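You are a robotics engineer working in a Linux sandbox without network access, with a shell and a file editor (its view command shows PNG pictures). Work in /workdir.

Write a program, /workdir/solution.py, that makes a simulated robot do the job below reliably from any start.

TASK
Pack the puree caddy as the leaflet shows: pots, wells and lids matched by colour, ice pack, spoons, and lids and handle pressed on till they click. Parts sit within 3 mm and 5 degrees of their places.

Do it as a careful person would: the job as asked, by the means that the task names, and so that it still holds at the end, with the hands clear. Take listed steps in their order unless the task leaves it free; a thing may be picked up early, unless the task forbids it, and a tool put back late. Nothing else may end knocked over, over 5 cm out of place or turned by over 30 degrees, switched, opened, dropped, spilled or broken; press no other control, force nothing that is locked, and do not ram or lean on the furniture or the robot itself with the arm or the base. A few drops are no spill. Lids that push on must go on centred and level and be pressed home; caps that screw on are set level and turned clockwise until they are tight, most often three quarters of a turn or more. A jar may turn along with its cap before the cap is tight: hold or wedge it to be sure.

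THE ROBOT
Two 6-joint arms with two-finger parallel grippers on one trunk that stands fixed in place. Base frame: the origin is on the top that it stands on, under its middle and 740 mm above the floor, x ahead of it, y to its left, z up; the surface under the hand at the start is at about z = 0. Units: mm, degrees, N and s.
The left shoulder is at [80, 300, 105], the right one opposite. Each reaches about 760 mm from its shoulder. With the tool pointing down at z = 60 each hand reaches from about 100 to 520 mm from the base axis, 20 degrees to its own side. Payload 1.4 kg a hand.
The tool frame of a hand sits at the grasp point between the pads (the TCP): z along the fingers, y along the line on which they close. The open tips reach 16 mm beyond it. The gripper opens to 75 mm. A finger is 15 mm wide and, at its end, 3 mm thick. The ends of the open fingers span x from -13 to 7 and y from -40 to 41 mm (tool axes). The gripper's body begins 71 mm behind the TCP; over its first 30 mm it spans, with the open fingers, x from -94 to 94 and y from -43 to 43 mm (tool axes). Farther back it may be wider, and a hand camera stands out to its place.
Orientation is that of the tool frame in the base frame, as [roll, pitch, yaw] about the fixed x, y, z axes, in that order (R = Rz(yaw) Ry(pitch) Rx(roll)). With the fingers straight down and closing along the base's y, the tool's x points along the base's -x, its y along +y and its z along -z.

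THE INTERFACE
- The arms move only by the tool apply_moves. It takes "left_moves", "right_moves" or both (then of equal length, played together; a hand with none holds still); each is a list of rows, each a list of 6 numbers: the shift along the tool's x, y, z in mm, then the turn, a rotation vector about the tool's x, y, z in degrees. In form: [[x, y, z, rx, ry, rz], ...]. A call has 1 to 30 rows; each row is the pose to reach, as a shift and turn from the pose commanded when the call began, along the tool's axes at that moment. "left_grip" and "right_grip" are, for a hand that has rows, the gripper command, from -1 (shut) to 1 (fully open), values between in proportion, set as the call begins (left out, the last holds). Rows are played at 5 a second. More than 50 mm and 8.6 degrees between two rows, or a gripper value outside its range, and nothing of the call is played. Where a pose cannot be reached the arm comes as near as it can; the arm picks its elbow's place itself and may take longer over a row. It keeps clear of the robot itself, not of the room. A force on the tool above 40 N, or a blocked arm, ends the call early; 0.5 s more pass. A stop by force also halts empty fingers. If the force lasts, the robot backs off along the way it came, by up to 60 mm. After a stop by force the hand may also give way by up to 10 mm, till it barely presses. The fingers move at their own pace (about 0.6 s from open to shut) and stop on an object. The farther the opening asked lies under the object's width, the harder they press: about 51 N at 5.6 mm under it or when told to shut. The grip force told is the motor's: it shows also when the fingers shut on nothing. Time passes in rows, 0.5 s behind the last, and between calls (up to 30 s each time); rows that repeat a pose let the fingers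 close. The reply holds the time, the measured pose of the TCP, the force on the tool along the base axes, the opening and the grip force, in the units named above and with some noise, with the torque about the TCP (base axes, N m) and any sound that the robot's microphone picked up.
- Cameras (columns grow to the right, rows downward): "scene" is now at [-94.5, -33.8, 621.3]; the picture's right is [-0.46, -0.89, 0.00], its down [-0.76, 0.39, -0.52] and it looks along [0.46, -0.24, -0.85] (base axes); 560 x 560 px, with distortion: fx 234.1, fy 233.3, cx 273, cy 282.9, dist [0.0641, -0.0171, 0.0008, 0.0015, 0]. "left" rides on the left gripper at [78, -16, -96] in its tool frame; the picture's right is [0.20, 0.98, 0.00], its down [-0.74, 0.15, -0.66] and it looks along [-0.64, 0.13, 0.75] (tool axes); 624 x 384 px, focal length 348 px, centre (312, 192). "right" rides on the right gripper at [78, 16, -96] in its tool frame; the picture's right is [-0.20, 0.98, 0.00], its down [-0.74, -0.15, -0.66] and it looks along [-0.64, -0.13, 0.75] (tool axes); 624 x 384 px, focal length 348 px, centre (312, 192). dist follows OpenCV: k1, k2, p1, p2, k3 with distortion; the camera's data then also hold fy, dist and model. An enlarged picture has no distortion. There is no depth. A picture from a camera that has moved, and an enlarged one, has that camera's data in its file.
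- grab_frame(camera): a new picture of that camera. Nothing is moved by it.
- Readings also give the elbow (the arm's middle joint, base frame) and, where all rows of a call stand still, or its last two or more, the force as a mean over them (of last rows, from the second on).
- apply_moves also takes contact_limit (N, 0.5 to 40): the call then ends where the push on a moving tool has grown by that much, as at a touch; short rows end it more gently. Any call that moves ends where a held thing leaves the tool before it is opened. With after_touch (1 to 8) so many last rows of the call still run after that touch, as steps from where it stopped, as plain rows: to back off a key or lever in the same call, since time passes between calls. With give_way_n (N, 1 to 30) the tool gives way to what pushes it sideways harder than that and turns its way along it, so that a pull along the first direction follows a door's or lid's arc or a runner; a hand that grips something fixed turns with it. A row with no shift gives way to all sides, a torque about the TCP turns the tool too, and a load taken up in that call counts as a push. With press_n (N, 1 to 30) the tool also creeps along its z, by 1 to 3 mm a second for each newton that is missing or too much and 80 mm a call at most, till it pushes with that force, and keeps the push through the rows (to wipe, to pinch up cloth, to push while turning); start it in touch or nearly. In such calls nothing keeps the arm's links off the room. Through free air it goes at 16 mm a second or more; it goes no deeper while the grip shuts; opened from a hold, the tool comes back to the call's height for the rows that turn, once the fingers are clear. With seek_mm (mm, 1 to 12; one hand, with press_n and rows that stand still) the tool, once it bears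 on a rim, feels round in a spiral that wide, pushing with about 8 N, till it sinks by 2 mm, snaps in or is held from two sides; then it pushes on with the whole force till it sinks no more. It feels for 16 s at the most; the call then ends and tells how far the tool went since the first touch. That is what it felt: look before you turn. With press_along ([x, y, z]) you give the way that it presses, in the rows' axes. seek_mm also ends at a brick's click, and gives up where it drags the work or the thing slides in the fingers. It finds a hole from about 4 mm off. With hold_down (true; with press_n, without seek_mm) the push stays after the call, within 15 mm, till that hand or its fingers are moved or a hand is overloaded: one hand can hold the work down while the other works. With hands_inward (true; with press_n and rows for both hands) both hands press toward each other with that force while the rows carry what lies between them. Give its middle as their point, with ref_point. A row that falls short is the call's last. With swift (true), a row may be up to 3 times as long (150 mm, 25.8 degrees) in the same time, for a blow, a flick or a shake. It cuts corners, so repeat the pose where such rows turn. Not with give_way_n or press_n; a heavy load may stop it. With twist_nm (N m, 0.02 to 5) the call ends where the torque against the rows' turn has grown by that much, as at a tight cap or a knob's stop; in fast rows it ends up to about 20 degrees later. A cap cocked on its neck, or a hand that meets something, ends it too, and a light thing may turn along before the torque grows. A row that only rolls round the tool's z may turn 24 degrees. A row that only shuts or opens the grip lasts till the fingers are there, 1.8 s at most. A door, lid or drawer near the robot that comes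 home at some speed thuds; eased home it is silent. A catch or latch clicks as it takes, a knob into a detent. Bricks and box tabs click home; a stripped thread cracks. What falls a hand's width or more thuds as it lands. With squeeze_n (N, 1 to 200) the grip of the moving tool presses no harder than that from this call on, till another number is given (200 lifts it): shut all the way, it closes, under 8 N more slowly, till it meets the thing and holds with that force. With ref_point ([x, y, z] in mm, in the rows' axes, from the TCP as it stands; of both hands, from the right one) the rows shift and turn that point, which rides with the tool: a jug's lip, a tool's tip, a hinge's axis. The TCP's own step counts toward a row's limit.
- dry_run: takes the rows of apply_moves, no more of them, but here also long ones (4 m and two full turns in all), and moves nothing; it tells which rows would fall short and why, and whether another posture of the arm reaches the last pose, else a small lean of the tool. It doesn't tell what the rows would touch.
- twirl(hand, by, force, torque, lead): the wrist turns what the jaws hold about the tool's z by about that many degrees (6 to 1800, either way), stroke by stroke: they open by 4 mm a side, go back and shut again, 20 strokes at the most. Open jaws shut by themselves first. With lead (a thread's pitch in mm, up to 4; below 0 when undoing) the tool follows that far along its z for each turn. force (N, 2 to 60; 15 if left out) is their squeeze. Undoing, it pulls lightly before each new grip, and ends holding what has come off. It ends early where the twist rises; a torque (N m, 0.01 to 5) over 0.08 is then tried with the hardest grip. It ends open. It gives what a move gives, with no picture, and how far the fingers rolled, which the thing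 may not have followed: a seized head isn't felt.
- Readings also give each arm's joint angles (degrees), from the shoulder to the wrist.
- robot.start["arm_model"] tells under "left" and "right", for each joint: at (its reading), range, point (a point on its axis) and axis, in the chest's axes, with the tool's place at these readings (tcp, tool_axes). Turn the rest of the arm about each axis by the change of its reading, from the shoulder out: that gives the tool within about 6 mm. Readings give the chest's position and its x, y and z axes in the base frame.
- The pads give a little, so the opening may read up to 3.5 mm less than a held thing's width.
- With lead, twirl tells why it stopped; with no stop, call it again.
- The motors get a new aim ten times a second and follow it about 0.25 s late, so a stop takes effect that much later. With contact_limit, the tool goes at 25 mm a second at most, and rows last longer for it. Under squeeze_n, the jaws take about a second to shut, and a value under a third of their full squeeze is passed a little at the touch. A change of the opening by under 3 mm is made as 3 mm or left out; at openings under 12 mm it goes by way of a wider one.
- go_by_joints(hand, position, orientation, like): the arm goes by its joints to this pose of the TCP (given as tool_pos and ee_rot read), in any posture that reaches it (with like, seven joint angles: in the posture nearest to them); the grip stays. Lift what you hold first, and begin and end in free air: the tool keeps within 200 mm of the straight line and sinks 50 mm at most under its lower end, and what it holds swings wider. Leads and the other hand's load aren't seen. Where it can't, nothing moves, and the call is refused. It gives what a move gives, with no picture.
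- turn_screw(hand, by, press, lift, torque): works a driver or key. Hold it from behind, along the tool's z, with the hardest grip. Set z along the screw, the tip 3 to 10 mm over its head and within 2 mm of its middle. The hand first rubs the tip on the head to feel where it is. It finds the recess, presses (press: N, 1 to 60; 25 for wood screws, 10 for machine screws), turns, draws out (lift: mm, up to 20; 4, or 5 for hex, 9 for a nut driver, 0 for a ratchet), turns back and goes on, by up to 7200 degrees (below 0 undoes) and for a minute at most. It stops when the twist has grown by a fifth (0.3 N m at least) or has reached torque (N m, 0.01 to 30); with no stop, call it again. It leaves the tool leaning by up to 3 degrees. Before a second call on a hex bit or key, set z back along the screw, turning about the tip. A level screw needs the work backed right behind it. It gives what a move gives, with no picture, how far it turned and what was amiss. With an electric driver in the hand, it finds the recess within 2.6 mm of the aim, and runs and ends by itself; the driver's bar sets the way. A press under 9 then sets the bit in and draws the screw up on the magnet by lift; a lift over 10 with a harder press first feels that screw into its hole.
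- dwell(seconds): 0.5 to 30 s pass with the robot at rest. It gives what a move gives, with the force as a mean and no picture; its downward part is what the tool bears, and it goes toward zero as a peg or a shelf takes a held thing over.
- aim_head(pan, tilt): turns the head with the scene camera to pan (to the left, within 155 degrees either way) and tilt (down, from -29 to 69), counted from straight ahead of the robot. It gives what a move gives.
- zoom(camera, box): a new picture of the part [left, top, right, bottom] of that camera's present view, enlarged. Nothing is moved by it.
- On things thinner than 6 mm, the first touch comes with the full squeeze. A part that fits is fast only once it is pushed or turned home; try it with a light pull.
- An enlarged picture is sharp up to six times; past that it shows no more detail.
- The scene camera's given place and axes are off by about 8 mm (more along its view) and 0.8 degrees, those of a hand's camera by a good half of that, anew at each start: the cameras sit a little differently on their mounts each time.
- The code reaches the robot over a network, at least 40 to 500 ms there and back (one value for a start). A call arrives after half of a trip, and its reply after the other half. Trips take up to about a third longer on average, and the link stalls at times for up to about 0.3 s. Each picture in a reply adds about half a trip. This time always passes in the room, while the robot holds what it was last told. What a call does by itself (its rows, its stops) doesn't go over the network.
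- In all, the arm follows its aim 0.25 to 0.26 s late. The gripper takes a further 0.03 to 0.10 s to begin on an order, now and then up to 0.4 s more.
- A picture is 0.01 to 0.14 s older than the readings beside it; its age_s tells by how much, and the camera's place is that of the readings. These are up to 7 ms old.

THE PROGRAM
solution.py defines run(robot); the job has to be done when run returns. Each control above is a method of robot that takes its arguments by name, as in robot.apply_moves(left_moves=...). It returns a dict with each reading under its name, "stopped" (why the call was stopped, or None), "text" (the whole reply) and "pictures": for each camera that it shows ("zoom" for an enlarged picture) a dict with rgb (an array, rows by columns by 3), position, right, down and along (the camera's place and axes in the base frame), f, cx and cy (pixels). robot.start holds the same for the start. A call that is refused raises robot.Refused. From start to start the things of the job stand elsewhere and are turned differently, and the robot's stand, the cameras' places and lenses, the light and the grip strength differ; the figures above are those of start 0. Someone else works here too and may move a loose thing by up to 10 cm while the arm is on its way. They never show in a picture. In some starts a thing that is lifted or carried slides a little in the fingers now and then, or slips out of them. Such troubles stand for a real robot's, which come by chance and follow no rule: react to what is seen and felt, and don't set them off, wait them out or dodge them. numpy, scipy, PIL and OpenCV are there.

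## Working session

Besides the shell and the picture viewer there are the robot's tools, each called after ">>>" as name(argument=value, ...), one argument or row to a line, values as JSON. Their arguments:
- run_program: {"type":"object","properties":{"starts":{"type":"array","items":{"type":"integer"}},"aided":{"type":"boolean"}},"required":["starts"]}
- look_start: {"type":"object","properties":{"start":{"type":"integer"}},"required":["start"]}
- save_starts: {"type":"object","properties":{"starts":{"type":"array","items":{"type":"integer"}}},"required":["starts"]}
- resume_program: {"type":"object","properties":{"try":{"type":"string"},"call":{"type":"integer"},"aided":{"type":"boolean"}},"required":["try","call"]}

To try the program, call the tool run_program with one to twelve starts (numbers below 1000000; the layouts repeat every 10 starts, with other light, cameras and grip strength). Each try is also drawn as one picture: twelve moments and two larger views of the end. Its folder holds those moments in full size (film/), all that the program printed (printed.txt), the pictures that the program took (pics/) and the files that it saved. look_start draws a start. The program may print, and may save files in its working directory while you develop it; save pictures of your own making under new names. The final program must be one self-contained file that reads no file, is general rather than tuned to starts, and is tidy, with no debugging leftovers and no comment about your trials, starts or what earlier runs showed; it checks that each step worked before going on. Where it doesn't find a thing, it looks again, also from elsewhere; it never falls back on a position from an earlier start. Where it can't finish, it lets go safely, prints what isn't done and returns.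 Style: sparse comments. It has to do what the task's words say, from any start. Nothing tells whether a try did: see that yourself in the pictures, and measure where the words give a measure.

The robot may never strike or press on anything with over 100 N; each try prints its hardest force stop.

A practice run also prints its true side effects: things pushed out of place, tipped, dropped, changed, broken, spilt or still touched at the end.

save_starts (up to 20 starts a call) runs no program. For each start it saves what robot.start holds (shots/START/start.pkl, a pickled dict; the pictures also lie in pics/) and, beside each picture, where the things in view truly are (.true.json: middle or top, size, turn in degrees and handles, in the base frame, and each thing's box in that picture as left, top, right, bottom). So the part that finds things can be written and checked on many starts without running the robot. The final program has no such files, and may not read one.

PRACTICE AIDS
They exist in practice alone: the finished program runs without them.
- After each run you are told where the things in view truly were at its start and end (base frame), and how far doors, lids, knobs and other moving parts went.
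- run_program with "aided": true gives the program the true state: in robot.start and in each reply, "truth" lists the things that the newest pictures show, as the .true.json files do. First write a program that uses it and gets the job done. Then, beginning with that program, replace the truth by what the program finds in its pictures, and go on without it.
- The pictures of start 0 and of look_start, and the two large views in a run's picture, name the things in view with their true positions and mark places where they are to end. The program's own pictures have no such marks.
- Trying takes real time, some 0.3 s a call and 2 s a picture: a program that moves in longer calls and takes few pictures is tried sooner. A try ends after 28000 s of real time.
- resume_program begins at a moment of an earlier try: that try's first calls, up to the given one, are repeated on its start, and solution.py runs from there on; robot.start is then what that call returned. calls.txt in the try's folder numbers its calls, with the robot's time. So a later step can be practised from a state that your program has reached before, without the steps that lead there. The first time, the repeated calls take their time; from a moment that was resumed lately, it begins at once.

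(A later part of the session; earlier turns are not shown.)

```bash
cd /workdir && cat src/a_geometry.py src/b_arm.py
```

```text
"""Packs the puree caddy with the right arm: pots, lids, ice pack, spoons, handle.

The arm and both cameras are first calibrated on the caddy's coloured rings. Each part is then
measured by fitting its outline to pictures: where it stands, in the fingers, and in its place.
Lengths are in mm and angles in degrees; poses are 4x4 matrices in a frame level with the table.
"""
import contextlib
import itertools

import cv2
import numpy as np
from numpy.linalg import inv, norm
from scipy.ndimage import gaussian_filter1d
from scipy.optimize import least_squares, nnls
from scipy.spatial import ConvexHull
from scipy.spatial.transform import Rotation

UP = np.array([0.0, 0.0, 1.0])
FINGERS_DOWN = np.diag([-1.0, 1.0, -1.0])


class Trouble(Exception):
    """A step did not work."""


# ---------------------------------------------------------------- geometry

def rot(vector):
    return cv2.Rodrigues(np.radians(np.asarray(vector, float)))[0]


def rotvec(R):
    return Rotation.from_matrix(R).as_rotvec(degrees=True)


def pose(p=(0, 0, 0), R=np.eye(3)):
    T = np.eye(4)
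    T[:3, :3], T[:3, 3] = R, p
    return T


def upright(p, yaw=0.0):
    return pose(p, rot(UP * yaw))


def tipped(p, tilt, toward):
    """Leaning by tilt, with its z toward a bearing."""
    return upright(p, toward) @ pose(R=rot([0, tilt, 0]))


def apply(T, points):
    return np.asarray(points, float) @ T[:3, :3].T + T[:3, 3]


def nudge(T, x):
    """T shifted by x[:3] and turned about its own origin by x[3:], both in the outer axes."""
    return pose(T[:3, 3] + x[:3], rot(x[3:]) @ T[:3, :3])


def gap(A, B):
    """The nudge that takes A to B."""
    return np.r_[B[:3, 3] - A[:3, 3], rotvec(B[:3, :3] @ A[:3, :3].T)]


def raised(T, height):
    return pose(UP * height) @ T


def bearing(vector):
    return np.degrees(np.arctan2(vector[1], vector[0]))


def yaw_of(T):
    return bearing(T[:, 0])


def tilt_of(T):
    return np.degrees(np.arccos(np.clip(T[2, 2], -1, 1)))


def wrap(angle, period=360.0):
    return (angle + period / 2) % period - period / 2


def hand_pose(p, yaw, lean=0.0):
    """Fingers down, the camera looking along yaw, the tips leaning that way too."""
    return from_hand_angles(np.r_[p, 0, -lean, yaw])


def hand_angles(T):
    """A hand pose as position, swing and yaw; straight lines in these never pass the wrist's stop."""
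    R = T[:3, :3] @ FINGERS_DOWN
    x, y, z, w = Rotation.from_matrix(R).as_quat()
    yaw = wrap(2 * np.degrees(np.arctan2(z, w)))
    return np.r_[T[:3, 3], rotvec(rot(-UP * yaw) @ R)[:2], yaw]


def from_hand_angles(x):
    return pose(x[:3], rot(UP * x[5]) @ rot([x[3], x[4], 0]) @ FINGERS_DOWN)


def circle(radius, z=0.0, count=48):
    a = np.linspace(0, 2 * np.pi, count, endpoint=False)
    return np.c_[radius * np.cos(a), radius * np.sin(a), np.full(count, z)]


def turned(*profile, count=48):
    """Vertices of a body of revolution, from (radius, z) pairs."""
    return np.vstack([circle(r, z, count) for r, z in profile])


def block(x, y, z, rounding=0.0):
    """Vertices of a box over three (low, high) ranges."""
    corners = np.array(list(itertools.product(*[(a + rounding, b - rounding) for a, b in (x, y, z)])), float)
    if not rounding:
        return corners
    ball = turned(*[(np.cos(a), np.sin(a)) for a in np.radians(np.arange(-90, 91, 30))], count=12)
    return (corners[:, None] + rounding * ball).reshape(-1, 3)


def rod(a, b, radius):
    """Vertices of a cylinder between two points of the x-z plane."""
    a, b = np.array([a[0], 0, a[1]]), np.array([b[0], 0, b[1]])
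    ring = circle(radius, count=24) @ rot([0, np.degrees(np.arctan2(*(b - a)[::2])), 0]).T
    return np.vstack([a + ring, b + ring])


class Solid:
    """A convex body."""

    def __init__(self, vertices):
        hull = ConvexHull(vertices)
        self.vertices = vertices[hull.vertices]
        self.faces = np.unique(hull.equations.round(4), axis=0)
        self.middle = np.r_[(vertices.min(0) + vertices.max(0)) / 2, 1]
        self.radius = norm(vertices - self.middle[:3], axis=1).max()

    def hides(self, points, eye, grow):
        """Which of the points the body hides from the eye."""
        start = points @ self.faces[:, :3].T + self.faces[:, 3] - grow
        rate = (eye - points) @ self.faces[:, :3].T
        cross = -start / np.where(abs(rate) < 1e-9, 1e-9, rate)
        enter = np.where(rate <= -1e-9, cross, 0).max(1).clip(0)
        leave = np.where(rate > -1e-9, cross, 1).min(1)
        return enter < leave


def clearance(these, those, enough=20.0):
    """The least distance between two lists of placed solids."""
    these, those = ([apply(T, solid.vertices) for solid, T in group] for group in (these, those))
    boxes = np.array([[b.min(0), b.max(0)] for b in those])
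    for a in these:
        apart = norm(np.maximum(boxes[:, 0] - a.max(0), a.min(0) - boxes[:, 1]).clip(0), axis=1)
        for i in np.argsort(apart):
            if apart[i] >= enough:
                break
            first = np.arange(len(a) + len(those[i])) < len(a)
            weights = np.vstack([np.vstack([a - a[0], a[0] - those[i]]).T, 2e3 * first, 2e3 * ~first])
            enough = min(enough, nnls(weights, np.array([0, 0, 0, 2e3, 2e3]), maxiter=5000)[1])
    return enough


# ---------------------------------------------------------------- the arm

FINGER = [(16, -12, 6, 3), (-2, -32, 6, 9), (-20, -60, 7, 15), (-46, -92, 7, 23), (-70, -94, 7, 25)]
FINGERS = [Solid(np.array([[x, side * y, z] for z, a, b, thick in FINGER[i:i + 3] for x in (a, b) for y in (0, thick)], float))
           for side in (1, -1) for i in (0, 2)]
PALM = Solid(block((-94, 7), (-45, 45), (-150, -58)))
CAMERA = Solid(block((68, 102), (-1, 33), (-121, -87)))


def hand_solids(T, width):
    sides = [T @ pose([0, side * width / 2, 0]) for side in (1, 1, -1, -1)]
    return list(zip(FINGERS, sides)) + [(PALM, T), (CAMERA, T)]


class Kinematics:
    """The right arm's joints, and how far the true hand lies from where it is read."""

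    # Base height and tilt, offsets of joints 2-6, their sag per N m, the camera's mount.
    PRIOR = np.array([0, 0.2, -1.1] + [0] * 5 + [0.06, 0.03, 0.5, 0.7, 0.3] + [0] * 6, float)
    SPREAD = np.array([8, 0.5, 0.6, 1, 1, 2, 2, 2.5] + [0.05, 0.08, 0.25, 0.3, 0.3] + [4] * 3 + [0.6] * 3)
    WEIGHTS = 9.81e-3 * np.array([1.3, 1.0, 0.4, 0.4, 0.7])

    def __init__(self, start):
        model = start["arm_model"]["right"]
        chest = pose(start["chest position"], np.array(start["chest axes"]).T)
        self.used = [i for i, axis in enumerate(model["axis"]) if any(axis)]
        axes = np.array(model["axis"])[self.used] @ chest[:3, :3].T
        self.axes = axes / norm(axes, axis=1, keepdims=True)
        self.points = apply(chest, np.array(model["point"])[self.used])
        self.at = np.array(model["at"])[self.used]
        self.low, self.high = np.array(model["range"])[self.used].T
        self.home = chest @ pose(model["tcp"], Rotation.from_matrix(np.array(model["tool_axes"]).T).as_matrix())
        self.base = self.points[0]
        self.values = self.PRIOR.copy()

    def chain(self, q):
        T, axes, points = np.eye(4), [], []
        for axis, point, angle in zip(self.axes, self.points, q - self.at):
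            axes.append(T[:3, :3] @ axis)
            points.append(apply(T, point))
            R = rot(axis * angle)
            T = T @ pose(point - R @ point, R)
        return T @ self.home, np.array(axes), np.array(points)

    def jacobian(self, q):
        T, axes, points = self.chain(q)
        return T, np.vstack([np.radians(np.cross(axes, T[:3, 3] - points)).T, axes.T])

    def error(self, q, values=None):
        """The transform from a read pose to the true one."""
        v = self.values if values is None else values
        T, axes, p = self.chain(q)
        masses = np.array([(p[1] + p[2]) / 2, (p[2] + p[3]) / 2, p[4], p[5], apply(T, [0, 0, -90])])
        torque = np.array([np.cross(self.WEIGHTS[i:] @ (masses[i:] - p[i + 1]), -UP) @ axes[i + 1] for i in range(5)])
        bent = self.chain(q + np.r_[0, v[3:8] + v[8:13] * torque])[0]
        pivot = pose(self.base + [220, 60, 0])
        return pivot @ pose(UP * v[0], rot([v[1], v[2], 0])) @ inv(pivot) @ bent @ inv(T)

    def mount(self, values=None):
        v = self.values if values is None else values
        return pose(v[13:16], rot(v[16:19]))

    def fit(self, records, target):
        """Fits the errors, and the place of a level target, to its poses as the hand camera saw them."""
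        noise = np.array([0.35, 0.35, 0.35, 0.12, 0.12, 0.12])

        def placed(x):
            return upright([x[0], x[1], target[2, 3]], x[2])

        def misses(x):
            return np.array([gap(placed(x), self.error(q, x[3:]) @ given @ self.mount(x[3:]) @ seen) for q, given, seen in records])

        start = np.r_[target[:2, 3], yaw_of(target), self.values]
        x = least_squares(lambda x: np.r_[(misses(x) / noise).ravel(), (x[3:] - self.PRIOR) / self.SPREAD,
                                          (x[:3] - start[:3]) / [8, 8, 1.5]], start, method="lm", max_nfev=150).x
        self.values = x[3:]
        return placed(x)

    def solve(self, T):
        """Joint readings that put the true hand at T, or None; joint limits are not applied."""
        towards = bearing(T[:3, 3] - self.base)
        q = np.array([towards, 10, 100, 65, 90, wrap(towards - yaw_of(T) - 180)])
        target = T
        for i in range(30):
            now, J = self.jacobian(q)
            miss = gap(now, target)
            if norm(miss) < 0.02:
                if target is not T:
                    return q
                target = inv(self.error(q)) @ T
                continue
            step = np.linalg.solve(J.T @ J + 1e-3 * np.eye(6), J.T @ miss)
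            q = q + step * min(1, 25 / abs(step).max())
        return None

    def margin(self, T, joints=6):
        """Degrees left to the nearest limit of the first so many joints, with the hand at T."""
        q = self.solve(T)
        if q is None:
            return -90.0
        return min(np.minimum(q - self.low, self.high - q)[:joints].min(), q[2] - 28)


class Arm:
    """Moves the right hand to true poses."""

    def __init__(self, robot):
        self.robot = robot
        self.kin = Kinematics(robot.start)
        self.snaps = 0
        self.take(robot.start)
        self.command, self.command_known, self.short = self.read, True, False

    def take(self, reply):
        self.reply = reply
        self.snaps += "heard: snap" in reply.get("text", "")
        R = Rotation.from_euler("xyz", reply["right_ee_rot"], degrees=True).as_matrix()
        self.read = pose(reply["right_tool_pos"], R)
        self.q = np.array(reply["right_joint angles"])[self.kin.used]
        self.width = reply["right_width"]
        self.force = np.array(reply.get("right_mean force", reply["right_wrist_force"]))

    @property
    def pose(self):
        return self.kin.error(self.q) @ self.read

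    def as_read(self, T):
        q = self.kin.solve(T)
        return inv(self.kin.error(self.q if q is None else q)) @ T

    def rows(self, commands):
        steps = [inv(self.command) @ C for C in commands]
        return [[float(x) for x in np.r_[S[:3, 3], rotvec(S[:3, :3])]] for S in steps]

    def meets_body(self, T):
        """Whether the robot's own body keeps the hand from a pose, or from pressing down there."""
        out = (T[:3, 3] - self.kin.base) * [1, 1, 0]
        if norm(out) > 230:
            return False
        way = [self.as_read(pose(out / norm(out) * x + UP * z) @ T) for x, z in ((60, 90), (-10, -16))]
        return "body" in self.robot.dry_run(right_moves=self.rows(way))["text"]

    def play(self, commands, width=None, **options):
        """Plays commanded poses; returns why it was stopped, or None. A row that falls short ends it too."""
        if width is not None:
            options["right_grip"] = float(np.clip(width / 37.5 - 1, -1, 1))
        for i in range(0, len(commands), 30):
            self.take(self.robot.apply_moves(right_moves=self.rows(commands[i:i + 30]), **options))
            self.command = commands[i:i + 30][-1]
            astray = norm(gap(self.read, self.command)[:3]) > 9 + norm(self.force) / 2.5
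            self.short = "out of reach" in self.reply["text"] or astray and not self.reply["stopped"]
            if self.reply["stopped"] or self.short:
                self.command, self.command_known = self.read, not self.short
                return self.reply["stopped"]
        return None

    def reset_command(self):
        """Commands the present pose outright, as rows that fell short leave the commanded one unknown."""
        if not self.command_known:
            here, reply = self.read, self.reply
            with contextlib.suppress(self.robot.Refused):
                self.take(self.robot.go_by_joints(hand="right", position=reply["right_tool_pos"],
                                                  orientation=reply["right_ee_rot"], like=reply["right_joint angles"]))
                self.command, self.command_known = here, True

    def move(self, *targets, speed=150, **options):
        """Straight lines through the targets, easing in and out."""
        knots = np.array([hand_angles(T) for T in [self.command] + [self.as_read(T) for T in targets]])
        legs = np.diff(knots, axis=0)
        rows = np.maximum(norm(legs[:, :3], axis=1) / (speed / 5), norm(legs[:, 3:], axis=1) / 6.5) + 1e-3
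        ends = np.r_[0, np.cumsum(rows)]
        pace = np.ones(int(np.ceil(ends[-1])) + (ends[-1] > 0.5))
        pace[[0, -1]] = 0.5
        commands = [from_hand_angles([np.interp(s, ends, column) for column in knots.T])
                    for s in np.cumsum(pace) / pace.sum() * ends[-1]]
        return self.play(commands + commands[-1:], **options)

    def steer(self, T, point, rise=None, **options):
        """One step that works the trailing joints toward T, judged at a point that rides with the hand."""
        ride = pose(point)
        miss = gap(self.pose @ ride, T @ ride)
        miss[:3] *= 0.7 * min(1, 6 / (norm(miss[:3 if rise is None else 2]) + 1e-9))
        miss[3:] *= 0.5 * min(1, 4 / (norm(miss[3:]) + 1e-9))
        if rise is not None:
            miss[2] = rise
        return self.play([nudge(self.command @ ride, miss) @ inv(ride)] * 2, **options)

    def settle(self, T, point=(0, 0, 0), tolerance=0.6, tries=10):
        """Steers till the hand is at T; returns how far off it is left."""
        for left in range(tries, -1, -1):
            miss = gap(self.pose @ pose(point), T @ pose(point))
            if norm(miss[:3] * [1, 1, 0.6]) < tolerance and norm(miss[3:]) < tolerance + 0.3 or not left or self.steer(T, point):
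                return norm(miss[:3])

    def grip(self, width, **options):
        self.play([self.command] * 5, width=width, **options)

    def solids(self):
        """The hand and the links, roughly."""
        joints = self.kin.chain(self.q)[2]
        ball = block((-45, 45), (-45, 45), (-45, 45), 40)
        links = [(Solid(np.vstack([ball + a, ball + b])), np.eye(4)) for a, b in zip(joints, joints[1:])]
        return hand_solids(self.pose, self.width) + links
```

```bash
cd /workdir && cat src/g_plan.py; cat dev/build.sh dev/main.py dev/hooks.py dev/drop.py
```

```text
# ---------------------------------------------------------------- grasps and routes

class Planner:
    def __init__(self, arm, sight):
        self.arm, self.kin, self.sight = arm, arm.kin, sight

    def moving(self, T, width):
        solids = hand_solids(T, width)
        return solids if self.sight.carried is None else solids + self.sight.carried.solids(T @ self.sight.held)

    def strain(self, T, width, around, slack=0):
        """How awkward a hand pose is: near other things, or near a joint's limit that it may pass by slack."""
        room = clearance(hand_solids(T, width), around, 12)
        margin = self.kin.margin(T) if room > 2.5 else -90
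        return np.inf if margin < 1 - slack else ((12 - room) / 3) ** 2 + (max(0, 9 - margin) / 3) ** 2

    def choose_grasp(self, part):
        """The easiest hold (yaw and lean) that serves both where the part stands and in its seat, and its twist there."""
        around = self.sight.solids(part) + FURNITURE
        places = [(part.pose, part.sunk + 20), (self.sight.caddy @ part.seat, part.depth + 12)]
        costs = {}

        def hand(place, turn, lean):
            return part.grasp(places[place][0], yaw_of(places[place][0]) + turn, lean)

        def cost(*hold):
            if hold not in costs:
                T = hand(*hold)
                costs[hold] = self.strain(T, part.width + 14, around)
                costs[hold] += (wrap(hand_angles(T)[5] - bearing(T[:3, 3] - self.kin.base)) / 70) ** 2
                if costs[hold] < np.inf:
                    costs[hold] += self.strain(raised(T, places[hold[0]][1]), part.width, around, min(part.may_tip, 8))
            return costs[hold]

        while True:
            least, best = np.inf, None
            for lean, turn, (twist, extra) in itertools.product(part.leans, range(0, 360, 10 if part.round else 180), part.twists):
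                holds, total = [(0, turn, lean), (1, (turn + twist) % 360, lean)], (lean / 16) ** 2 + extra
                for hold in holds:
                    total += cost(*hold) if total < least else 0
                if total < least:
                    least, best = total, (holds, (yaw_of(part.pose) + turn, lean), twist)
            if best is None:
                raise Trouble(f"there is no room to take the {part.name}")
            barred = {hold: np.inf for hold in best[0] if self.arm.meets_body(hand(*hold))}
            if not barred:
                return best[1:]
            costs.update(barred)

    def choose_righting(self, pot, spots):
        """A hand pose that holds a fallen pot, and a pose on one of the spots from which it settles upright."""
        around = self.sight.solids(pot) + FURNITURE
        spots = [spot for spot in spots if clearance(pot.solids(pose(spot + UP * 10)), around) > 8]

        def cost(T, floor, width):
            if T[2, 2] > -0.4 or clearance(hand_solids(T, width)[4:], level(BOARDS)) < 4:
                return np.inf
            strain = self.strain(T, width, around + level(floor))
            return strain if strain == np.inf else strain + self.strain(raised(T, 30), width, around, 6)

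        floor = min(BOARDS, apply(pot.pose, UP * pot.grip)[2] - 21)
        hands = [pot.grasp(pot.pose, yaw_of(pot.pose) + turn, lean) for turn in (0, 180) for lean in range(-55, 56, 5)]
        least, best = np.inf, None
        for first, hand in sorted(((cost(hand, floor, 75), hand) for hand in hands), key=lambda item: item[0]):
            if first + 4 >= least or self.arm.meets_body(hand):
                continue
            for tilt, spot, toward in itertools.product((0, 8, 16, 24), spots, range(0, 360, 20)):
                total = first + (tilt / 7) ** 2
                if total + 4 < least:
                    T = tipped(spot + UP * pot.width / 2 * np.sin(np.radians(tilt)), tilt, toward)
                    there = T @ inv(pot.pose) @ hand
                    total += cost(there, spot[2], pot.width + 12)
                    if total < least and not self.arm.meets_body(there):
                        least, best = total, (hand, T)
        if best is None:
            raise Trouble(f"there is no room to stand the {pot.name} up")
        return best

    def eased(self, T, point=(0, 0, 0)):
        """T with the fingers tipped outward, about a point of the hand, just enough to be within reach."""
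        axis = np.cross(T[:3, 3] - self.kin.base, UP)
        limit = 40 if self.sight.carried is None else self.sight.carried.may_tip
        eased, angle = T, 0
        while angle < limit and (margin := self.kin.margin(eased, 4)) < 2.5:
            angle = min(angle + min(3 - margin, 8), limit)
            eased = nudge(T @ pose(point), np.r_[0, 0, 0, angle * axis / norm(axis)]) @ inv(pose(point))
        return eased

    def travel(self, target):
        """Goes to a hand pose by the shortest of some routes that keeps clear of everything; returns what stopped it."""
        arm = self.arm
        arm.reset_command()
        around = self.sight.solids(self.sight.carried) + FURNITURE + level(BOARDS if self.sight.carried else 0)
        start = arm.pose

        def room(T):
            return clearance(self.moving(T, arm.width), around, 18)

        def via(T, height, radius):
            out = (T[:3, 3] - self.kin.base) * [1, 1, 0]
            return pose(UP * max(0, height - T[2, 3]) - out * max(0, 1 - radius / norm(out))) @ T

        def shortfall(T):
            free, (begin, end) = room(T), (norm(T[:3, 3] - E[:3, 3]) for E in (start, target))
            if free < 0.5 and (rooms[0] > 0.5 or begin > 40):
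                return np.inf
            return min(18, rooms[0] - 1 + 0.3 * begin, rooms[1] - 1 + 0.3 * end) - free - 3 * min(0, self.kin.margin(T) + 1)

        routes = [[start, via(start, height, radius), via(target, height, radius), target]
                  for height in (0, 90, 110, 130, 150, 170, 190, 215, 240) for radius in (600, 400, 360, 320, 270)]
        routes = {round(sum(norm(gap(a, b)[:3]) for a, b in zip(r, r[1:])), 3): r for r in routes}
        rooms, least, best = (room(start), room(target)), 12, None
        for _, route in sorted(routes.items()):
            knots, short, way = [hand_angles(T) for T in route], 0, []
            for x in np.vstack([np.linspace(a, b, 2 + int(norm(b - a) / 15))[1:] for a, b in zip(knots, knots[1:])]):
                way.append(self.eased(from_hand_angles(x)))
                short = max(short, shortfall(way[-1]))
                if short >= least:
                    break
            else:
                least, best = short - 1, way
                if short < 1:
                    break
        if best is None:
            raise Trouble("there is no free way for the hand")
        return arm.move(*best) or (norm(gap(arm.pose, best[-1])[:3]) > 15 and "the hand fell short of its goal")

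#!/bin/bash
cd /workdir; cat src/[a-y]_*.py dev/hooks.py "$@" > solution.py; python3 -m py_compile solution.py
_run=run
def run(robot):
    try: _run(robot)
    except Exception: note('!!',_tb.format_exc())
    dump()

import pickle as _pk, traceback as _tb, sys as _sys, builtins as _bi
_OUT=[]; _VIEWS=[]; _J=[None]
def _f(x): return np.array2string(x,precision=1,suppress_small=True,max_line_width=200,separator=',').replace(' ','') if isinstance(x,np.ndarray) else ('%.2f'%x if isinstance(x,float) else str(x))
def note(*a): _OUT.append(('%4d '%_J[0].arm.reply['time_s'] if _J[0] else '')+' '.join(map(_f,a)))
def print(*a): note('!!' if 'is packed' not in str(a) else 'DONE',*a); _bi.print(*a)
def dump():
    open('notes.txt','w').write('\n'.join(_OUT)+'\n'); _pk.dump(_VIEWS,open('views.pkl','wb')); _pk.dump(_GAPS,open('gaps.pkl','wb'))
def _wrap(cls,name,after):
    f=getattr(cls,name)
    def g(self,*a,**k):
        r=f(self,*a,**k); after(self,r,*a,**k); return r
    setattr(cls,name,g)
def _keep(s,v,*a,**k):
    j=_J[0]; fr=_sys._getframe(2); tag=fr.f_code.co_name
    _VIEWS.append(dict(png=cv2.imencode('.jpg',v.rgb.astype(np.uint8),[1,97,7,0x111111])[1],T=v.T,given=v.given,f=v.f,centre=v.centre,tag=tag,white=v.white,hand=s.arm.pose,width=s.arm.width,q=s.arm.q,
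        caddy=s.caddy,rack=s.rack.pose,kin=s.kin.values,poses={p.name:p.pose for p in s.parts},carried=s.carried and s.carried.name,held=s.held,t=s.arm.reply['time_s'],part=getattr(j,'_part','')))
_wrap(Sight,'hand_view',_keep); _wrap(Sight,'scene_view',_keep)
_GAPS=[]
def _played(s,r,*a,**k):
    _GAPS.append((s.reply['time_s'],_sys._getframe(2).f_code.co_name,gap(s.read,s.command),s.force,s.width))
    if r: note('!! STOP',r[:110],s.pose[:3,3],s.force,s.width)
    if s.short: note('!! SHORT',_sys._getframe(2).f_code.co_name,[l[58:] for l in s.reply['text'].split('\n') if 'out of reach' in l],hand_angles(s.pose))
    h=[l for l in s.reply['text'].split('\n') if l.startswith('heard')]
    if h: note('  ',h[0],'F',s.force)
_wrap(Arm,'play',_played)
_wrap(Job,'tour',lambda j,r:note('cal' if r else '!! cal',j.sight.caddy[:3,3],yaw_of(j.sight.caddy),r,j.sight.drift[:2,3]))
_wrap(Job,'visit',lambda j,r,T:r or note('!! no visit',hand_angles(T)))
_wrap(Sight,'survey',lambda s,r,**k:note('survey',*[p.name[:3]+p.name[-1]+_f(None if p.pose is None else np.r_[p.pose[:3,3],yaw_of(p.pose)].round().astype(int)) for p in s.parts]))
_wrap(Planner,'choose_grasp',lambda s,r,p:note('== %s'%p.name,p.pose[:3,3],yaw_of(p.pose),'yaw %d lean %d twist %d'%(wrap(r[0][0]),r[0][1],r[1])))
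def _delta(name,get,label):
    f=getattr(Sight,name)
    def g(s,*a,**k):
        b=get(s); r=f(s,*a,**k); d=label(b,get(s))
        if name=='caddy_views': d=np.r_[d,gap(s.kin.error(s.arm.q)@r[0].given@s.kin.mount(),r[0].T)]
        note(('!!' if norm(d)>3 else '  ')+name,d); return r
    setattr(Sight,name,g)
_delta('measure_held',lambda s:s.held,lambda a,b:gap(np.eye(4),b@inv(a))); _delta('caddy_views',lambda s:s.caddy,lambda a,b:gap(a,b)[[0,1,5]])
_cr=Sight.check_round
def _check_round(s,part):
    b={p:p.pose for p in s.parts}; r=_cr(s,part)
    for p in s.parts:
        if b[p] is not None and (p.pose is None or norm(gap(b[p],p.pose))>5): note('!! moved',p.name,None if p.pose is None else gap(b[p],p.pose)[[0,1,2,5]])
    return r
Sight.check_round=_check_round
_wrap(Job,'lower',lambda s,r,seated,h:note('  lower' if r else '!! lower',r,gap(seated@s.sight.held,s.arm.pose@s.sight.held),s.arm.force))
_wrap(Job,'press',lambda s,r,*a: r or note('!! press failed',s.arm.force))
_fo=fit_outline; _LAST=[None]
def fit_outline(*a,**k): _LAST[0]=_fo(*a,**k); return _LAST[0]
_wrap(Job,'measure_seated',lambda j,m,p,tw:note('!! inspect None',_LAST[0][1]) if m is None else note('  inspect',m,*_LAST[0][1:]))
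_wrap(Job,'slide_caddy',lambda j,r,by:note('!! slid',by,j.sight.caddy[:3,3],yaw_of(j.sight.caddy)))
_wrap(Arm,'meets_body',lambda a,r,T:r and note('!! body',hand_angles(T)))
_pack=Job.pack
def _pk2(s,p): s._part=p.name; return _pack(s,p)
Job.pack=_pk2
_init=Job.__init__
def _init2(s,r): _init(s,r); _J[0]=s
Job.__init__=_init2
import random
def run(robot):
    job=Job(robot); S=job.sight; arm=job.arm; rec=[]
    try:
        job.prepare(); rng=random.Random(int(abs(robot.start['right_tool_pos'][0])*1000+robot.start['pictures']['scene']['f']*100))
        c=S.caddy[:3,3]
        spots=[(c[0]-50,c[1]+50,45),(c[0]+40,c[1]+135,0),(150,-70,50),(270,20,50)]; rng.shuffle(spots)
        spots.sort(key=lambda s:s[1]==20)
        order=[S.parts[i] for i in rng.sample(range(4),4)]
        for part,(x,y,lean) in zip(order,spots):
            job.pick(part)
            for k in range(20):
                yaw=np.degrees(np.arctan2(y+300,x-60))+rng.uniform(-100,100); l=lean*rng.choice((1,-1))
                T=hand_pose((x+rng.uniform(-10,10),y+rng.uniform(-10,10),120),yaw,l)
                try:
                    if arm.kin.margin(T)>2 and not job.plan.travel(T): break
                except Trouble: pass
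            arm.grip(75,squeeze_n=200); S.carried=part.pose=None; job.back_off()
        job.visit(job.plan.eased(hand_pose(*LOOKOUTS[0])))
        truth=robot.grab_frame(camera='scene')['truth']
        pots=[t for t in (truth['things'] if isinstance(truth,dict) else truth) if 'puree pot' in t['name']]
        def survey():
            for y in (20,-240,-490): S.scene_view(np.array([320,y,30]),220)
        survey()
        def near():
            for t in pots: S.scene_view(np.array(t['centre']),90)
        near()
        def hand(t):
            x,y,_=t['centre']
            for turn in (-70,0,70):
                if job.visit(job.plan.eased(hand_pose((x,y,130),np.degrees(np.arctan2(y+300,x-60))+turn))): S.hand_view()
        for t in pots:
            if t['centre'][2]>0: hand(t)
            print(t)
        _pk.dump(pots,open('pots.pkl','wb'))
    except Exception: print(_tb.format_exc())
    dump()
```

```bash
cd /workdir && cat src/e_parts.py src/f_sight.py
```

```text
# ---------------------------------------------------------------- the parts

class Part:
    """A loose part. Its frame stands at the middle of its foot, and the fingers close along its y."""

    round = False           # may be held from any side
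    clicks = False
    squeeze = 200
    may_tip = 28            # while it is carried
    aside = 0               # how far toward the cameras it hovers off its seat
    twists = ((0, 0),)      # turns it may have in its seat, each with a cost
    leans = range(0, 41, 5)
    turns = (0,)            # turns at which it is looked for
    floors = (0, 9, 14, 30)

    def __init__(self, name, look, bodies, seat):
        self.name, self.look, self.seat = name, look, pose(seat)
        self.bodies = [Solid(vertices) for vertices in bodies]
        self.height = max(vertices[:, 2].max() for vertices in bodies)
        self.pose = None
        self.packed = False

    def solids(self, T=None):
        return [(body, self.pose if T is None else T) for body in self.bodies]

    def grasp(self, T, yaw, lean):
        """The hand's pose that holds the part when it stands at T."""
        hand = hand_pose(apply(T, UP * self.grip), yaw, lean) @ pose([3, 0, -self.bite])
        floor = min(apply(T, body.vertices)[:, 2].min() for body in self.bodies)
        return raised(hand, max(0, floor + 1.5 - apply(hand, [[6, 0, 16], [-12, 0, 16]])[:, 2].min()))


# grip: height of the hold; bite: how far beyond the TCP that lies; depth: how far the part goes into its seat;
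# foot, sunk: the height it stands at on its board, and how deep in a holder.

class Pot(Part):
    width, grip, bite, depth, foot, sunk = 50, 41, 5, 24, 14, 0
    round, squeeze, may_tip = True, 25, 0
    twists = [(turn, abs(turn)) for turn in range(-160, 181, 20)]

    def __init__(self, tint, well):
        puree = Look([(circle(23.8, 43.9), tint), (circle(23, 50), tint)], "overlap")
        super().__init__(f"{tint} pot", puree, [turned((25, 0), (25, 50), count=24)], well - UP * self.depth)
        self.flank = Look([(turned((23.3, 2), (23.3, 44)), f"{tint} wall")])
        self.votes = 0

    def lying(self, middle):
        """Poses round a point that cover the ways in which the pot may have fallen, its two ends not told apart."""
        ways = [(0, 0)] + [(45, toward) for toward in range(0, 360, 30)] + [(90, toward) for toward in range(0, 180, 30)]
        return [tipped(middle, *way) @ pose(-self.flank.middle) for way in ways]

    def mouth(self, view, T, screens):
        """How much the top of the pot at T looks the part: a clear rim round bare puree."""
        rim = next(self.flank.outline(view, T))[0]
        rim = rim[(rim[:, 2] > 43) & view.shows(apply(T, rim + UP * 11), screens)]
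        eye = apply(inv(T), view.T[:3, 3]) - UP * self.height
        score = filled([view], self.look, T, screens) * np.clip(eye[2] / norm(eye), 0, 0.5)
        if len(rim):
            c = view.colours(apply(T, [rim + UP * 3, rim + UP * 11])) / view.white + 0.01
            paleness = np.nan_to_num(c.min(2) / c.max(2)).mean(1)
            score += paleness[0] - paleness[1]
        return score

    def read_label(self, views, screens):
        """Turns the pose to where the label has shown so far; returns that turn, or None if it has not shown."""
        self.votes = ends, edge = 0.8 * self.votes + sum(label_votes(view, self.pose, screens) for view in views)
        best = (edge + 10 * ends).argmax()
        if edge[best] < 2.5 or ends[best] < 0.15:
            return None
        self.pose, self.votes = self.pose @ upright([0, 0, 0], best), np.roll(self.votes, -best, 1)
        return wrap(best)


class Lid(Part):
    width, grip, bite, depth, foot, sunk = 56, 7, 10.5, 7, 9, 0
    round, clicks, squeeze, aside = True, True, 40, 12
    twists = [(turn, 0) for turn in range(0, 360, 20)]

    def __init__(self, tint, pot):
        look = Look([(turned((28, 0), (28, 10.4), (27.1, 12)), tint)])
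        super().__init__(f"{tint} lid", look, [turned((28, 0), (28, 12), count=24)], apply(pot.seat, UP * 43))
        self.pot = pot


class IcePack(Part):
    width, grip, bite, depth, foot, sunk = 19, 50, 3, 24, 4, 10
    turns, floors = range(-18, 19, 6), (4,)
    twists = ((0, 0), (180, 100))

    def __init__(self):
        look = Look([(block((-55, 55), (-9.3, 9.3), (0, 61.5), 4.5), "blue")])
        super().__init__("ice pack", look, [block((-55, 55), (-9.5, 9.5), (0, 62))], -UP * self.depth)


class Spoon(Part):
    width, grip, bite, depth, foot, sunk = 7, 103, 3, 24, 11, 22
    floors = (11,)
    twists = ((0, 0), (180, 100))

    def __init__(self, name, y):
        ball = turned(*[(np.cos(a), np.sin(a)) for a in np.radians(np.arange(-75, 76, 30))], count=12)
        bowl = ball * [11, 3.5, 15] + UP * 104
        shaft = [turned((5.5, 0), (5.5, 30), count=24), turned((5.5, 28), (6.5, 38), (6.5, 72), (4, 90), count=24)]
        look = Look([(piece, "red") for piece in shaft] + [(bowl, None)])
        super().__init__(name, look, shaft + [bowl], (100, y, -self.depth))


class Handle(Part):
    width, grip, bite, depth, foot, sunk = 18, 106, -12, 20, 13, 20
    turns, floors = range(-12, 13, 4), (13,)
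    clicks, leans = True, range(-15, 41, 5)
    twists = ((0, 0), (180, 100))

    def __init__(self):
        bend = [(60 + 22 * np.cos(a), 84 + 22 * np.sin(a)) for a in np.radians([0, 30, 60, 90])]
        line = [(82, 22)] + bend + [(44, 106)]
        half = [rod(a, b, 6) for a, b in zip(line, line[1:])] + [rod((82, 20), (82, 23), 9.3), rod((82, 0), (82, 21), 5)]
        pieces = half + [piece * [-1, 1, 1] for piece in half] + [block((-45, 45), (-9, 9), (98, 114), 2.5)]
        super().__init__("handle", Look([(piece, "grey") for piece in pieces]), pieces, -UP * self.depth)


class Rack:
    """The block that holds the spoons and the handle; its pose is that of the handle in it."""

    body, pose = Solid(block((-102, 102), (-62, 20), (-13, 20))), None

    def solids(self):
        return [(self.body, self.pose)]


BOARDS = 14  # the highest top that parts are laid out on
PUREES = {"orange": "carrot", "green": "pea", "purple": "plum", "yellow": "banana"}
CADDY = Solid(block((-118, 118), (-85, 85), (-DECK, 0)))
TABLE = Solid(block((-200, 900), (-1000, 600), (-60, 0)))
# Kept clear of: the leaflet's stand, the bin beside the work and the arm's own foot.
FURNITURE = [(Solid(vertices), np.eye(4)) for vertices in (
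    np.vstack([block((480, 800), (-530, -50), (0, 1)), block((590, 800), (-530, -50), (0, 280))]),
    block((150, 450), (-900, -625), (0, 100)), turned((48, 0), (48, 165), count=16) + [60, -300, 0])]


def list_parts(colours):
    """The parts in the leaflet's order, for wells of these colours."""
    pots = [Pot(PUREES[colour], well) for colour, well in zip(colours, WELLS)]
    lids = [Lid(colour, pot) for colour, pot in zip(colours, pots)]
    return pots + lids + [IcePack(), Spoon("far spoon", 52), Spoon("near spoon", -52), Handle()]


def level(z):
    """Everything below a height."""
    return [(TABLE, pose(UP * z))]


# ---------------------------------------------------------------- what stands where

class Sight:
    """The cameras, and where they have shown the caddy and the parts to be."""

    def __init__(self, robot, arm):
        self.robot, self.arm, self.kin = robot, arm, arm.kin
        self.scene = robot.start["pictures"]["scene"]
        self.lens = View(robot.start["pictures"]["right"], inv(arm.read))
        self.scene_fix = self.drift = np.eye(4)
        self.scene_white = self.hand_white = np.ones(3)
        self.caddy = self.look = self.carried = self.held = None
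        self.parts, self.rack = [], Rack()

    def hand_view(self, part=None):
        """The hand camera's picture, enlarged round a part if one is given."""
        if part is None:
            picture = self.robot.grab_frame(camera="right")["pictures"]["right"]
        else:
            points = apply(part.pose, np.vstack([body.vertices for body in part.bodies]))
            uv, size = self.lens.project(points, self.arm.pose @ self.lens.T @ self.kin.mount()), self.lens.size
            low, high = np.clip([uv.min(0) - 30, uv.max(0) + 30], 0, size)
            half = size / 2 * np.clip(((high - low) / size).max(), 0.35, 1)
            middle = np.clip((low + high) / 2, half, size - half)
            box = [int(v) for v in np.r_[middle - half, middle + half]]
            picture = self.robot.zoom(camera="right", box=box)["pictures"]["zoom"]
        view = View(picture, self.kin.error(self.arm.q), self.kin.mount())
        view.white, view.screens = self.hand_white, hand_solids(self.arm.pose, self.arm.width)[:5]
        return view

    def scene_view(self, centre, radius):
        """An enlarged picture of what lies within radius of a point."""
        wide = View(self.scene, self.scene_fix)
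        half = np.clip(wide.f * radius / norm(centre - wide.T[:3, 3]), 47, 270)
        middle = np.clip(wide.project(centre), half, wide.size - half)
        box = [int(v) for v in np.r_[middle - half, middle + half]]
        view = View(self.robot.zoom(camera="scene", box=box)["pictures"]["zoom"], self.scene_fix)
        view.white, view.screens, view.trust = self.scene_white, self.arm.solids(), 0.3
        return view

    def solids(self, *apart):
        """The caddy, the rack and the parts whose places are known, but for these."""
        solids = [(CADDY, self.caddy)]
        for thing in self.parts + [self.rack]:
            if thing.pose is not None and thing not in apart:
                solids += thing.solids()
        return solids

    def screens(self, part, T):
        """What may hide a part that stands at T."""
        return self.solids(part) + level(T[2, 3] + part.sunk - 2.5)

    def find_caddy(self):
        """Finds the caddy with the head camera, and lists the parts for the colours of its wells."""
        ahead = upright([290, -240, DECK], -90)
        caddy = match_caddy(self.scene_view(ahead[:3, 3], 400), ahead, 220, 40)
        scene = self.scene_view(caddy[:3, 3], 170)
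        caddy = match_caddy(scene, caddy, 16, 4)
        scene.white = self.scene_white = deck_colour(scene, caddy)
        colours = ring_colours(scene, caddy)
        self.look = caddy_look(colours)
        in_scene, share, _ = fit_outline([scene], self.look, caddy, [10, 10, 15, 2, 2, 3])
        if share > 0.6:
            self.caddy, self.scene_fix, self.parts = caddy, caddy @ inv(in_scene), list_parts(colours)
        return share > 0.6

    def sighting(self):
        """The joints, the hand camera's given pose, the caddy's pose as it sees it and its white; or None."""
        view = self.hand_view()
        seen = match_caddy(view, self.caddy, 30, 6)
        view.white = deck_colour(view, seen)
        for reach in (6, 3):
            seen, share, length = fit_outline([view], self.look, seen, [10, 10, 10, 4, 4, 4], reach=reach)
        return (self.arm.q, view.given, inv(view.T) @ seen, view.white) if share > 0.6 and length > 300 else None

    def calibrate(self, sightings):
        """Fits the errors of the arm and of both cameras to sightings of the caddy."""
        caddy = self.kin.fit([sighting[:3] for sighting in sightings], inv(self.drift) @ self.caddy)
        shift = caddy @ inv(self.caddy)
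        self.caddy, self.scene_fix, self.drift = caddy, shift @ self.scene_fix, shift @ self.drift
        self.hand_white = np.median([sighting[3] for sighting in sightings], axis=0)
        for thing in self.parts + [self.rack]:
            if thing.pose is not None:
                thing.pose = shift @ thing.pose

    def track_caddy(self):
        """Measures the caddy anew with the head camera, and returns the view. What is packed goes with it."""
        scene = self.scene_view(apply(self.caddy, UP * 20), 170)
        screens = self.solids()[1:]
        T, share, length = fit_outline([scene], self.look, self.caddy, [2, 2, 0, 0, 0, 1], screens=screens)
        if share < 0.7:
            wide = self.scene_view(self.caddy[:3, 3], 280)
            guess = match_caddy(wide, self.caddy, 130, 40)
            moved = fit_outline([wide], self.look, guess, [6, 6, 0, 0, 0, 3], screens=screens)
            if moved[1] > share:
                scene, (T, share, length) = wide, moved
        if share < 0.45:
            raise Trouble("the caddy was not found")
        for part in self.parts:
            if part.packed:
                part.pose = T @ inv(self.caddy) @ part.pose
        self.caddy = T
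        return scene

    def caddy_views(self):
        """Both cameras' views of the caddy, made to agree on where it is."""
        hand, scene = self.hand_view(), self.track_caddy()
        seen, share, _ = fit_outline([hand], self.look, self.caddy, [0.7] * 3 + [0.35] * 3, hand.T, 4, self.solids()[1:])
        if share > 0.6:
            hand.T = self.caddy @ inv(seen) @ hand.T
        return [hand, scene]

    def candidates(self, part, views, near, reach, least=0.68):
        """Poses within reach of a guess at which a standing part shows, each with how well it does."""
        guesses = [near]
        if reach:
            turns = [nudge(near, np.r_[0, 0, 0, 0, 0, turn]) for turn in part.turns]
            screens = self.screens(part, near)
            guesses = [view.slid(T, part.look.middle, z) for view in views
                       for T in match_outline(view, part.look, turns, reach, screens, 4) for z in part.floors]
        others = [other.pose[:3, 3] for other in self.parts if other is not part and other.pose is not None]
        found = []
        for guess in guesses:
            screens = self.screens(part, guess)
            if reach and filled(views, part.look, guess, screens) < 0.25:
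                continue
            T, share, length = fit_outline(views, part.look, guess, [6, 6, 0.7, 0, 0, 4 * (len(part.turns) > 1)], screens=screens)
            if share > least and length > 50 and all(norm(T[:3, 3] - p) > 40 for p in others):
                found.append((share ** 2 * np.sqrt(length) * (1.15 if abs(T[2, 3] - part.foot) < 2.5 else 1), T))
        return found

    def find(self, part, views, near, reach=0, least=0.68):
        """Looks for a standing part within reach of a guess, and keeps its pose if it is there."""
        found = self.candidates(part, views, near, reach, least)
        if found:
            before, part.pose = part.pose, max(found, key=lambda item: item[0])[1]
            if isinstance(part, Pot):
                part.votes *= before is not None and norm(gap(before, part.pose)) < 7
                part.read_label(views, self.solids(part))
            if isinstance(part, Handle) and (self.rack.pose is None or norm(gap(self.rack.pose, part.pose)) < 10):
                self.rack.pose = part.pose
            if isinstance(part, Spoon) and self.rack.pose is not None:
                part.pose = upright(part.pose[:3, 3], yaw_of(self.rack.pose))
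        return bool(found)

    def survey(self, by_hand=True):
        """Looks all over the table for the parts whose places are not known."""
        places = np.array([[320, y, 30] for y in (20, -240, -490)])
        views = [(self.scene_view(place, 220), place) for place in places]
        if by_hand:
            hand = self.hand_view()
            views.append((hand, hand.on_plane(hand.size * [0.5, 0.3], 30)))
        found = []
        for part, (view, place) in itertools.product(self.parts, views):
            if part.pose is None:
                near = upright([place[0], place[1], part.foot], yaw_of(self.caddy))
                found += [(score, part, view, T) for score, T in self.candidates(part, [view], near, 170)]
        for _, part, view, T in sorted(found, key=lambda item: -item[0]):
            if part.pose is None:
                self.find(part, [view], T, least=0.6)

    def fit_fallen(self, pot, views, guesses, rise):
        """Poses of a pot that may lie anyhow, fitted from guesses whose height is good to rise; each with a score."""
        screens = self.solids(pot)
        others = [other.pose[:2, 3] for other in self.parts if other is not pot and other.pose is not None]
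        for guess in guesses:
            pivot = pose(apply(guess, pot.flank.middle))
            T, share, length = fit_outline(views, pot.flank, guess, [8, 8, rise, 15, 15, 15], pivot, screens=screens)
            if share > 0.35 and all(norm(apply(T, pot.flank.middle)[:2] - p) > 40 for p in others):
                yield share * length * filled(views, pot.flank, T, screens), T

    def spot_fallen(self, pot):
        """The head camera's three best guesses at where a fallen pot lies, each with its view."""
        found = []
        for place in itertools.product((170, 370), (50, -150, -350), [35]):
            view = self.scene_view(np.array(place), 190)
            guesses = match_outline(view, pot.flank, pot.lying(place), 125, self.solids(pot), 4)
            found += [(score, view, T) for score, T in self.fit_fallen(pot, [view], guesses, 4)]
        best = []
        for _, view, T in sorted(found, key=lambda item: -item[0]):
            if all(norm(apply(T, pot.flank.middle) - apply(other, pot.flank.middle)) > 30 for _, other in best):
                best.append((view, T))
        return best[:3]

    def measure_fallen(self, pot, views):
        """The pose of a fallen pot that the first view has shown; None if the others do not bear it out."""
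        middle = pose(apply(pot.pose, pot.flank.middle))
        guesses = [T for z in (28, 42, 56) for T in pot.lying(views[0].slid(middle, [0, 0, 0], z)[:3, 3])]
        score, T = max(self.fit_fallen(pot, views, guesses, 8), key=lambda item: item[0], default=(0, None))
        if score < 30:
            return None
        ends = [T, T @ pose(2 * pot.flank.middle, rot([180, 0, 0]))]
        mouths = [sum(pot.mouth(view, end, self.solids(pot)) for view in views) - 10 * (tilt_of(end) > 125) for end in ends]
        T = ends[np.argmax(mouths)]
        return tipped(T[:3, 3], tilt_of(T), bearing(T[:, 2])) if max(mouths) > 0.3 else None

    def check_round(self, part):
        """Looks again at a part and its loose neighbours; tells whether all stand as they did."""
        views = [self.hand_view(), self.scene_view(part.pose[:3, 3], 200)]
        same = True
        for other in sorted(self.parts, key=lambda other: other is not part):
            before = other.pose
            if other.packed or before is None or norm(before[:3, 3] - part.pose[:3, 3]) > 250:
                continue
            shown = sum(len(edge_points(view, other.look, before, 1, self.screens(other, before))[0]) for view in views)
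            if shown > 45 or other is part:
                found = (self.find(other, views, before, least=0.6) or any(self.find(other, [view], before) for view in views)
                         or self.find(other, views, before, 120))
                if not found and other is part:
                    part.pose = None
                    return False
                same &= norm(gap(before, other.pose)) < 6
        return same

    def measure_held(self, views):
        """Measures how the carried part sits in the fingers."""
        part, hand = self.carried, self.arm.pose
        spread = [3, 1.2, 3, 1, 4, 0 if part.round else 1]
        screens = self.solids(part)

        def fit(x, z, pitch, reach=4):
            return fit_outline(views, part.look, hand @ pose([x, 0, z], rot([0, pitch, 0])) @ self.held, spread, hand, reach, screens)

        T, share, length = max(fit(0, 0, 0, 2), fit(0, 0, 0), key=lambda fit: fit[1])
        if share < 0.8 or norm(gap(T, hand @ self.held)) > 2.5:
            fits = [fit(*guess) for guess in itertools.product((0, -6, 6), (0, 6, 12, -6), (0, -7, 7, -14, 14, -22, 22))]
            T, share, length = max(fits + [(T, share, length)], key=lambda fit: fit[1] * fit[2])
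        if share < 0.55 or length < 50:
            raise Trouble(f"the {part.name} does not show in the fingers")
        part.pose = T
        if isinstance(part, Pot):
            part.read_label(views, screens)
        self.held = inv(hand) @ part.pose
```

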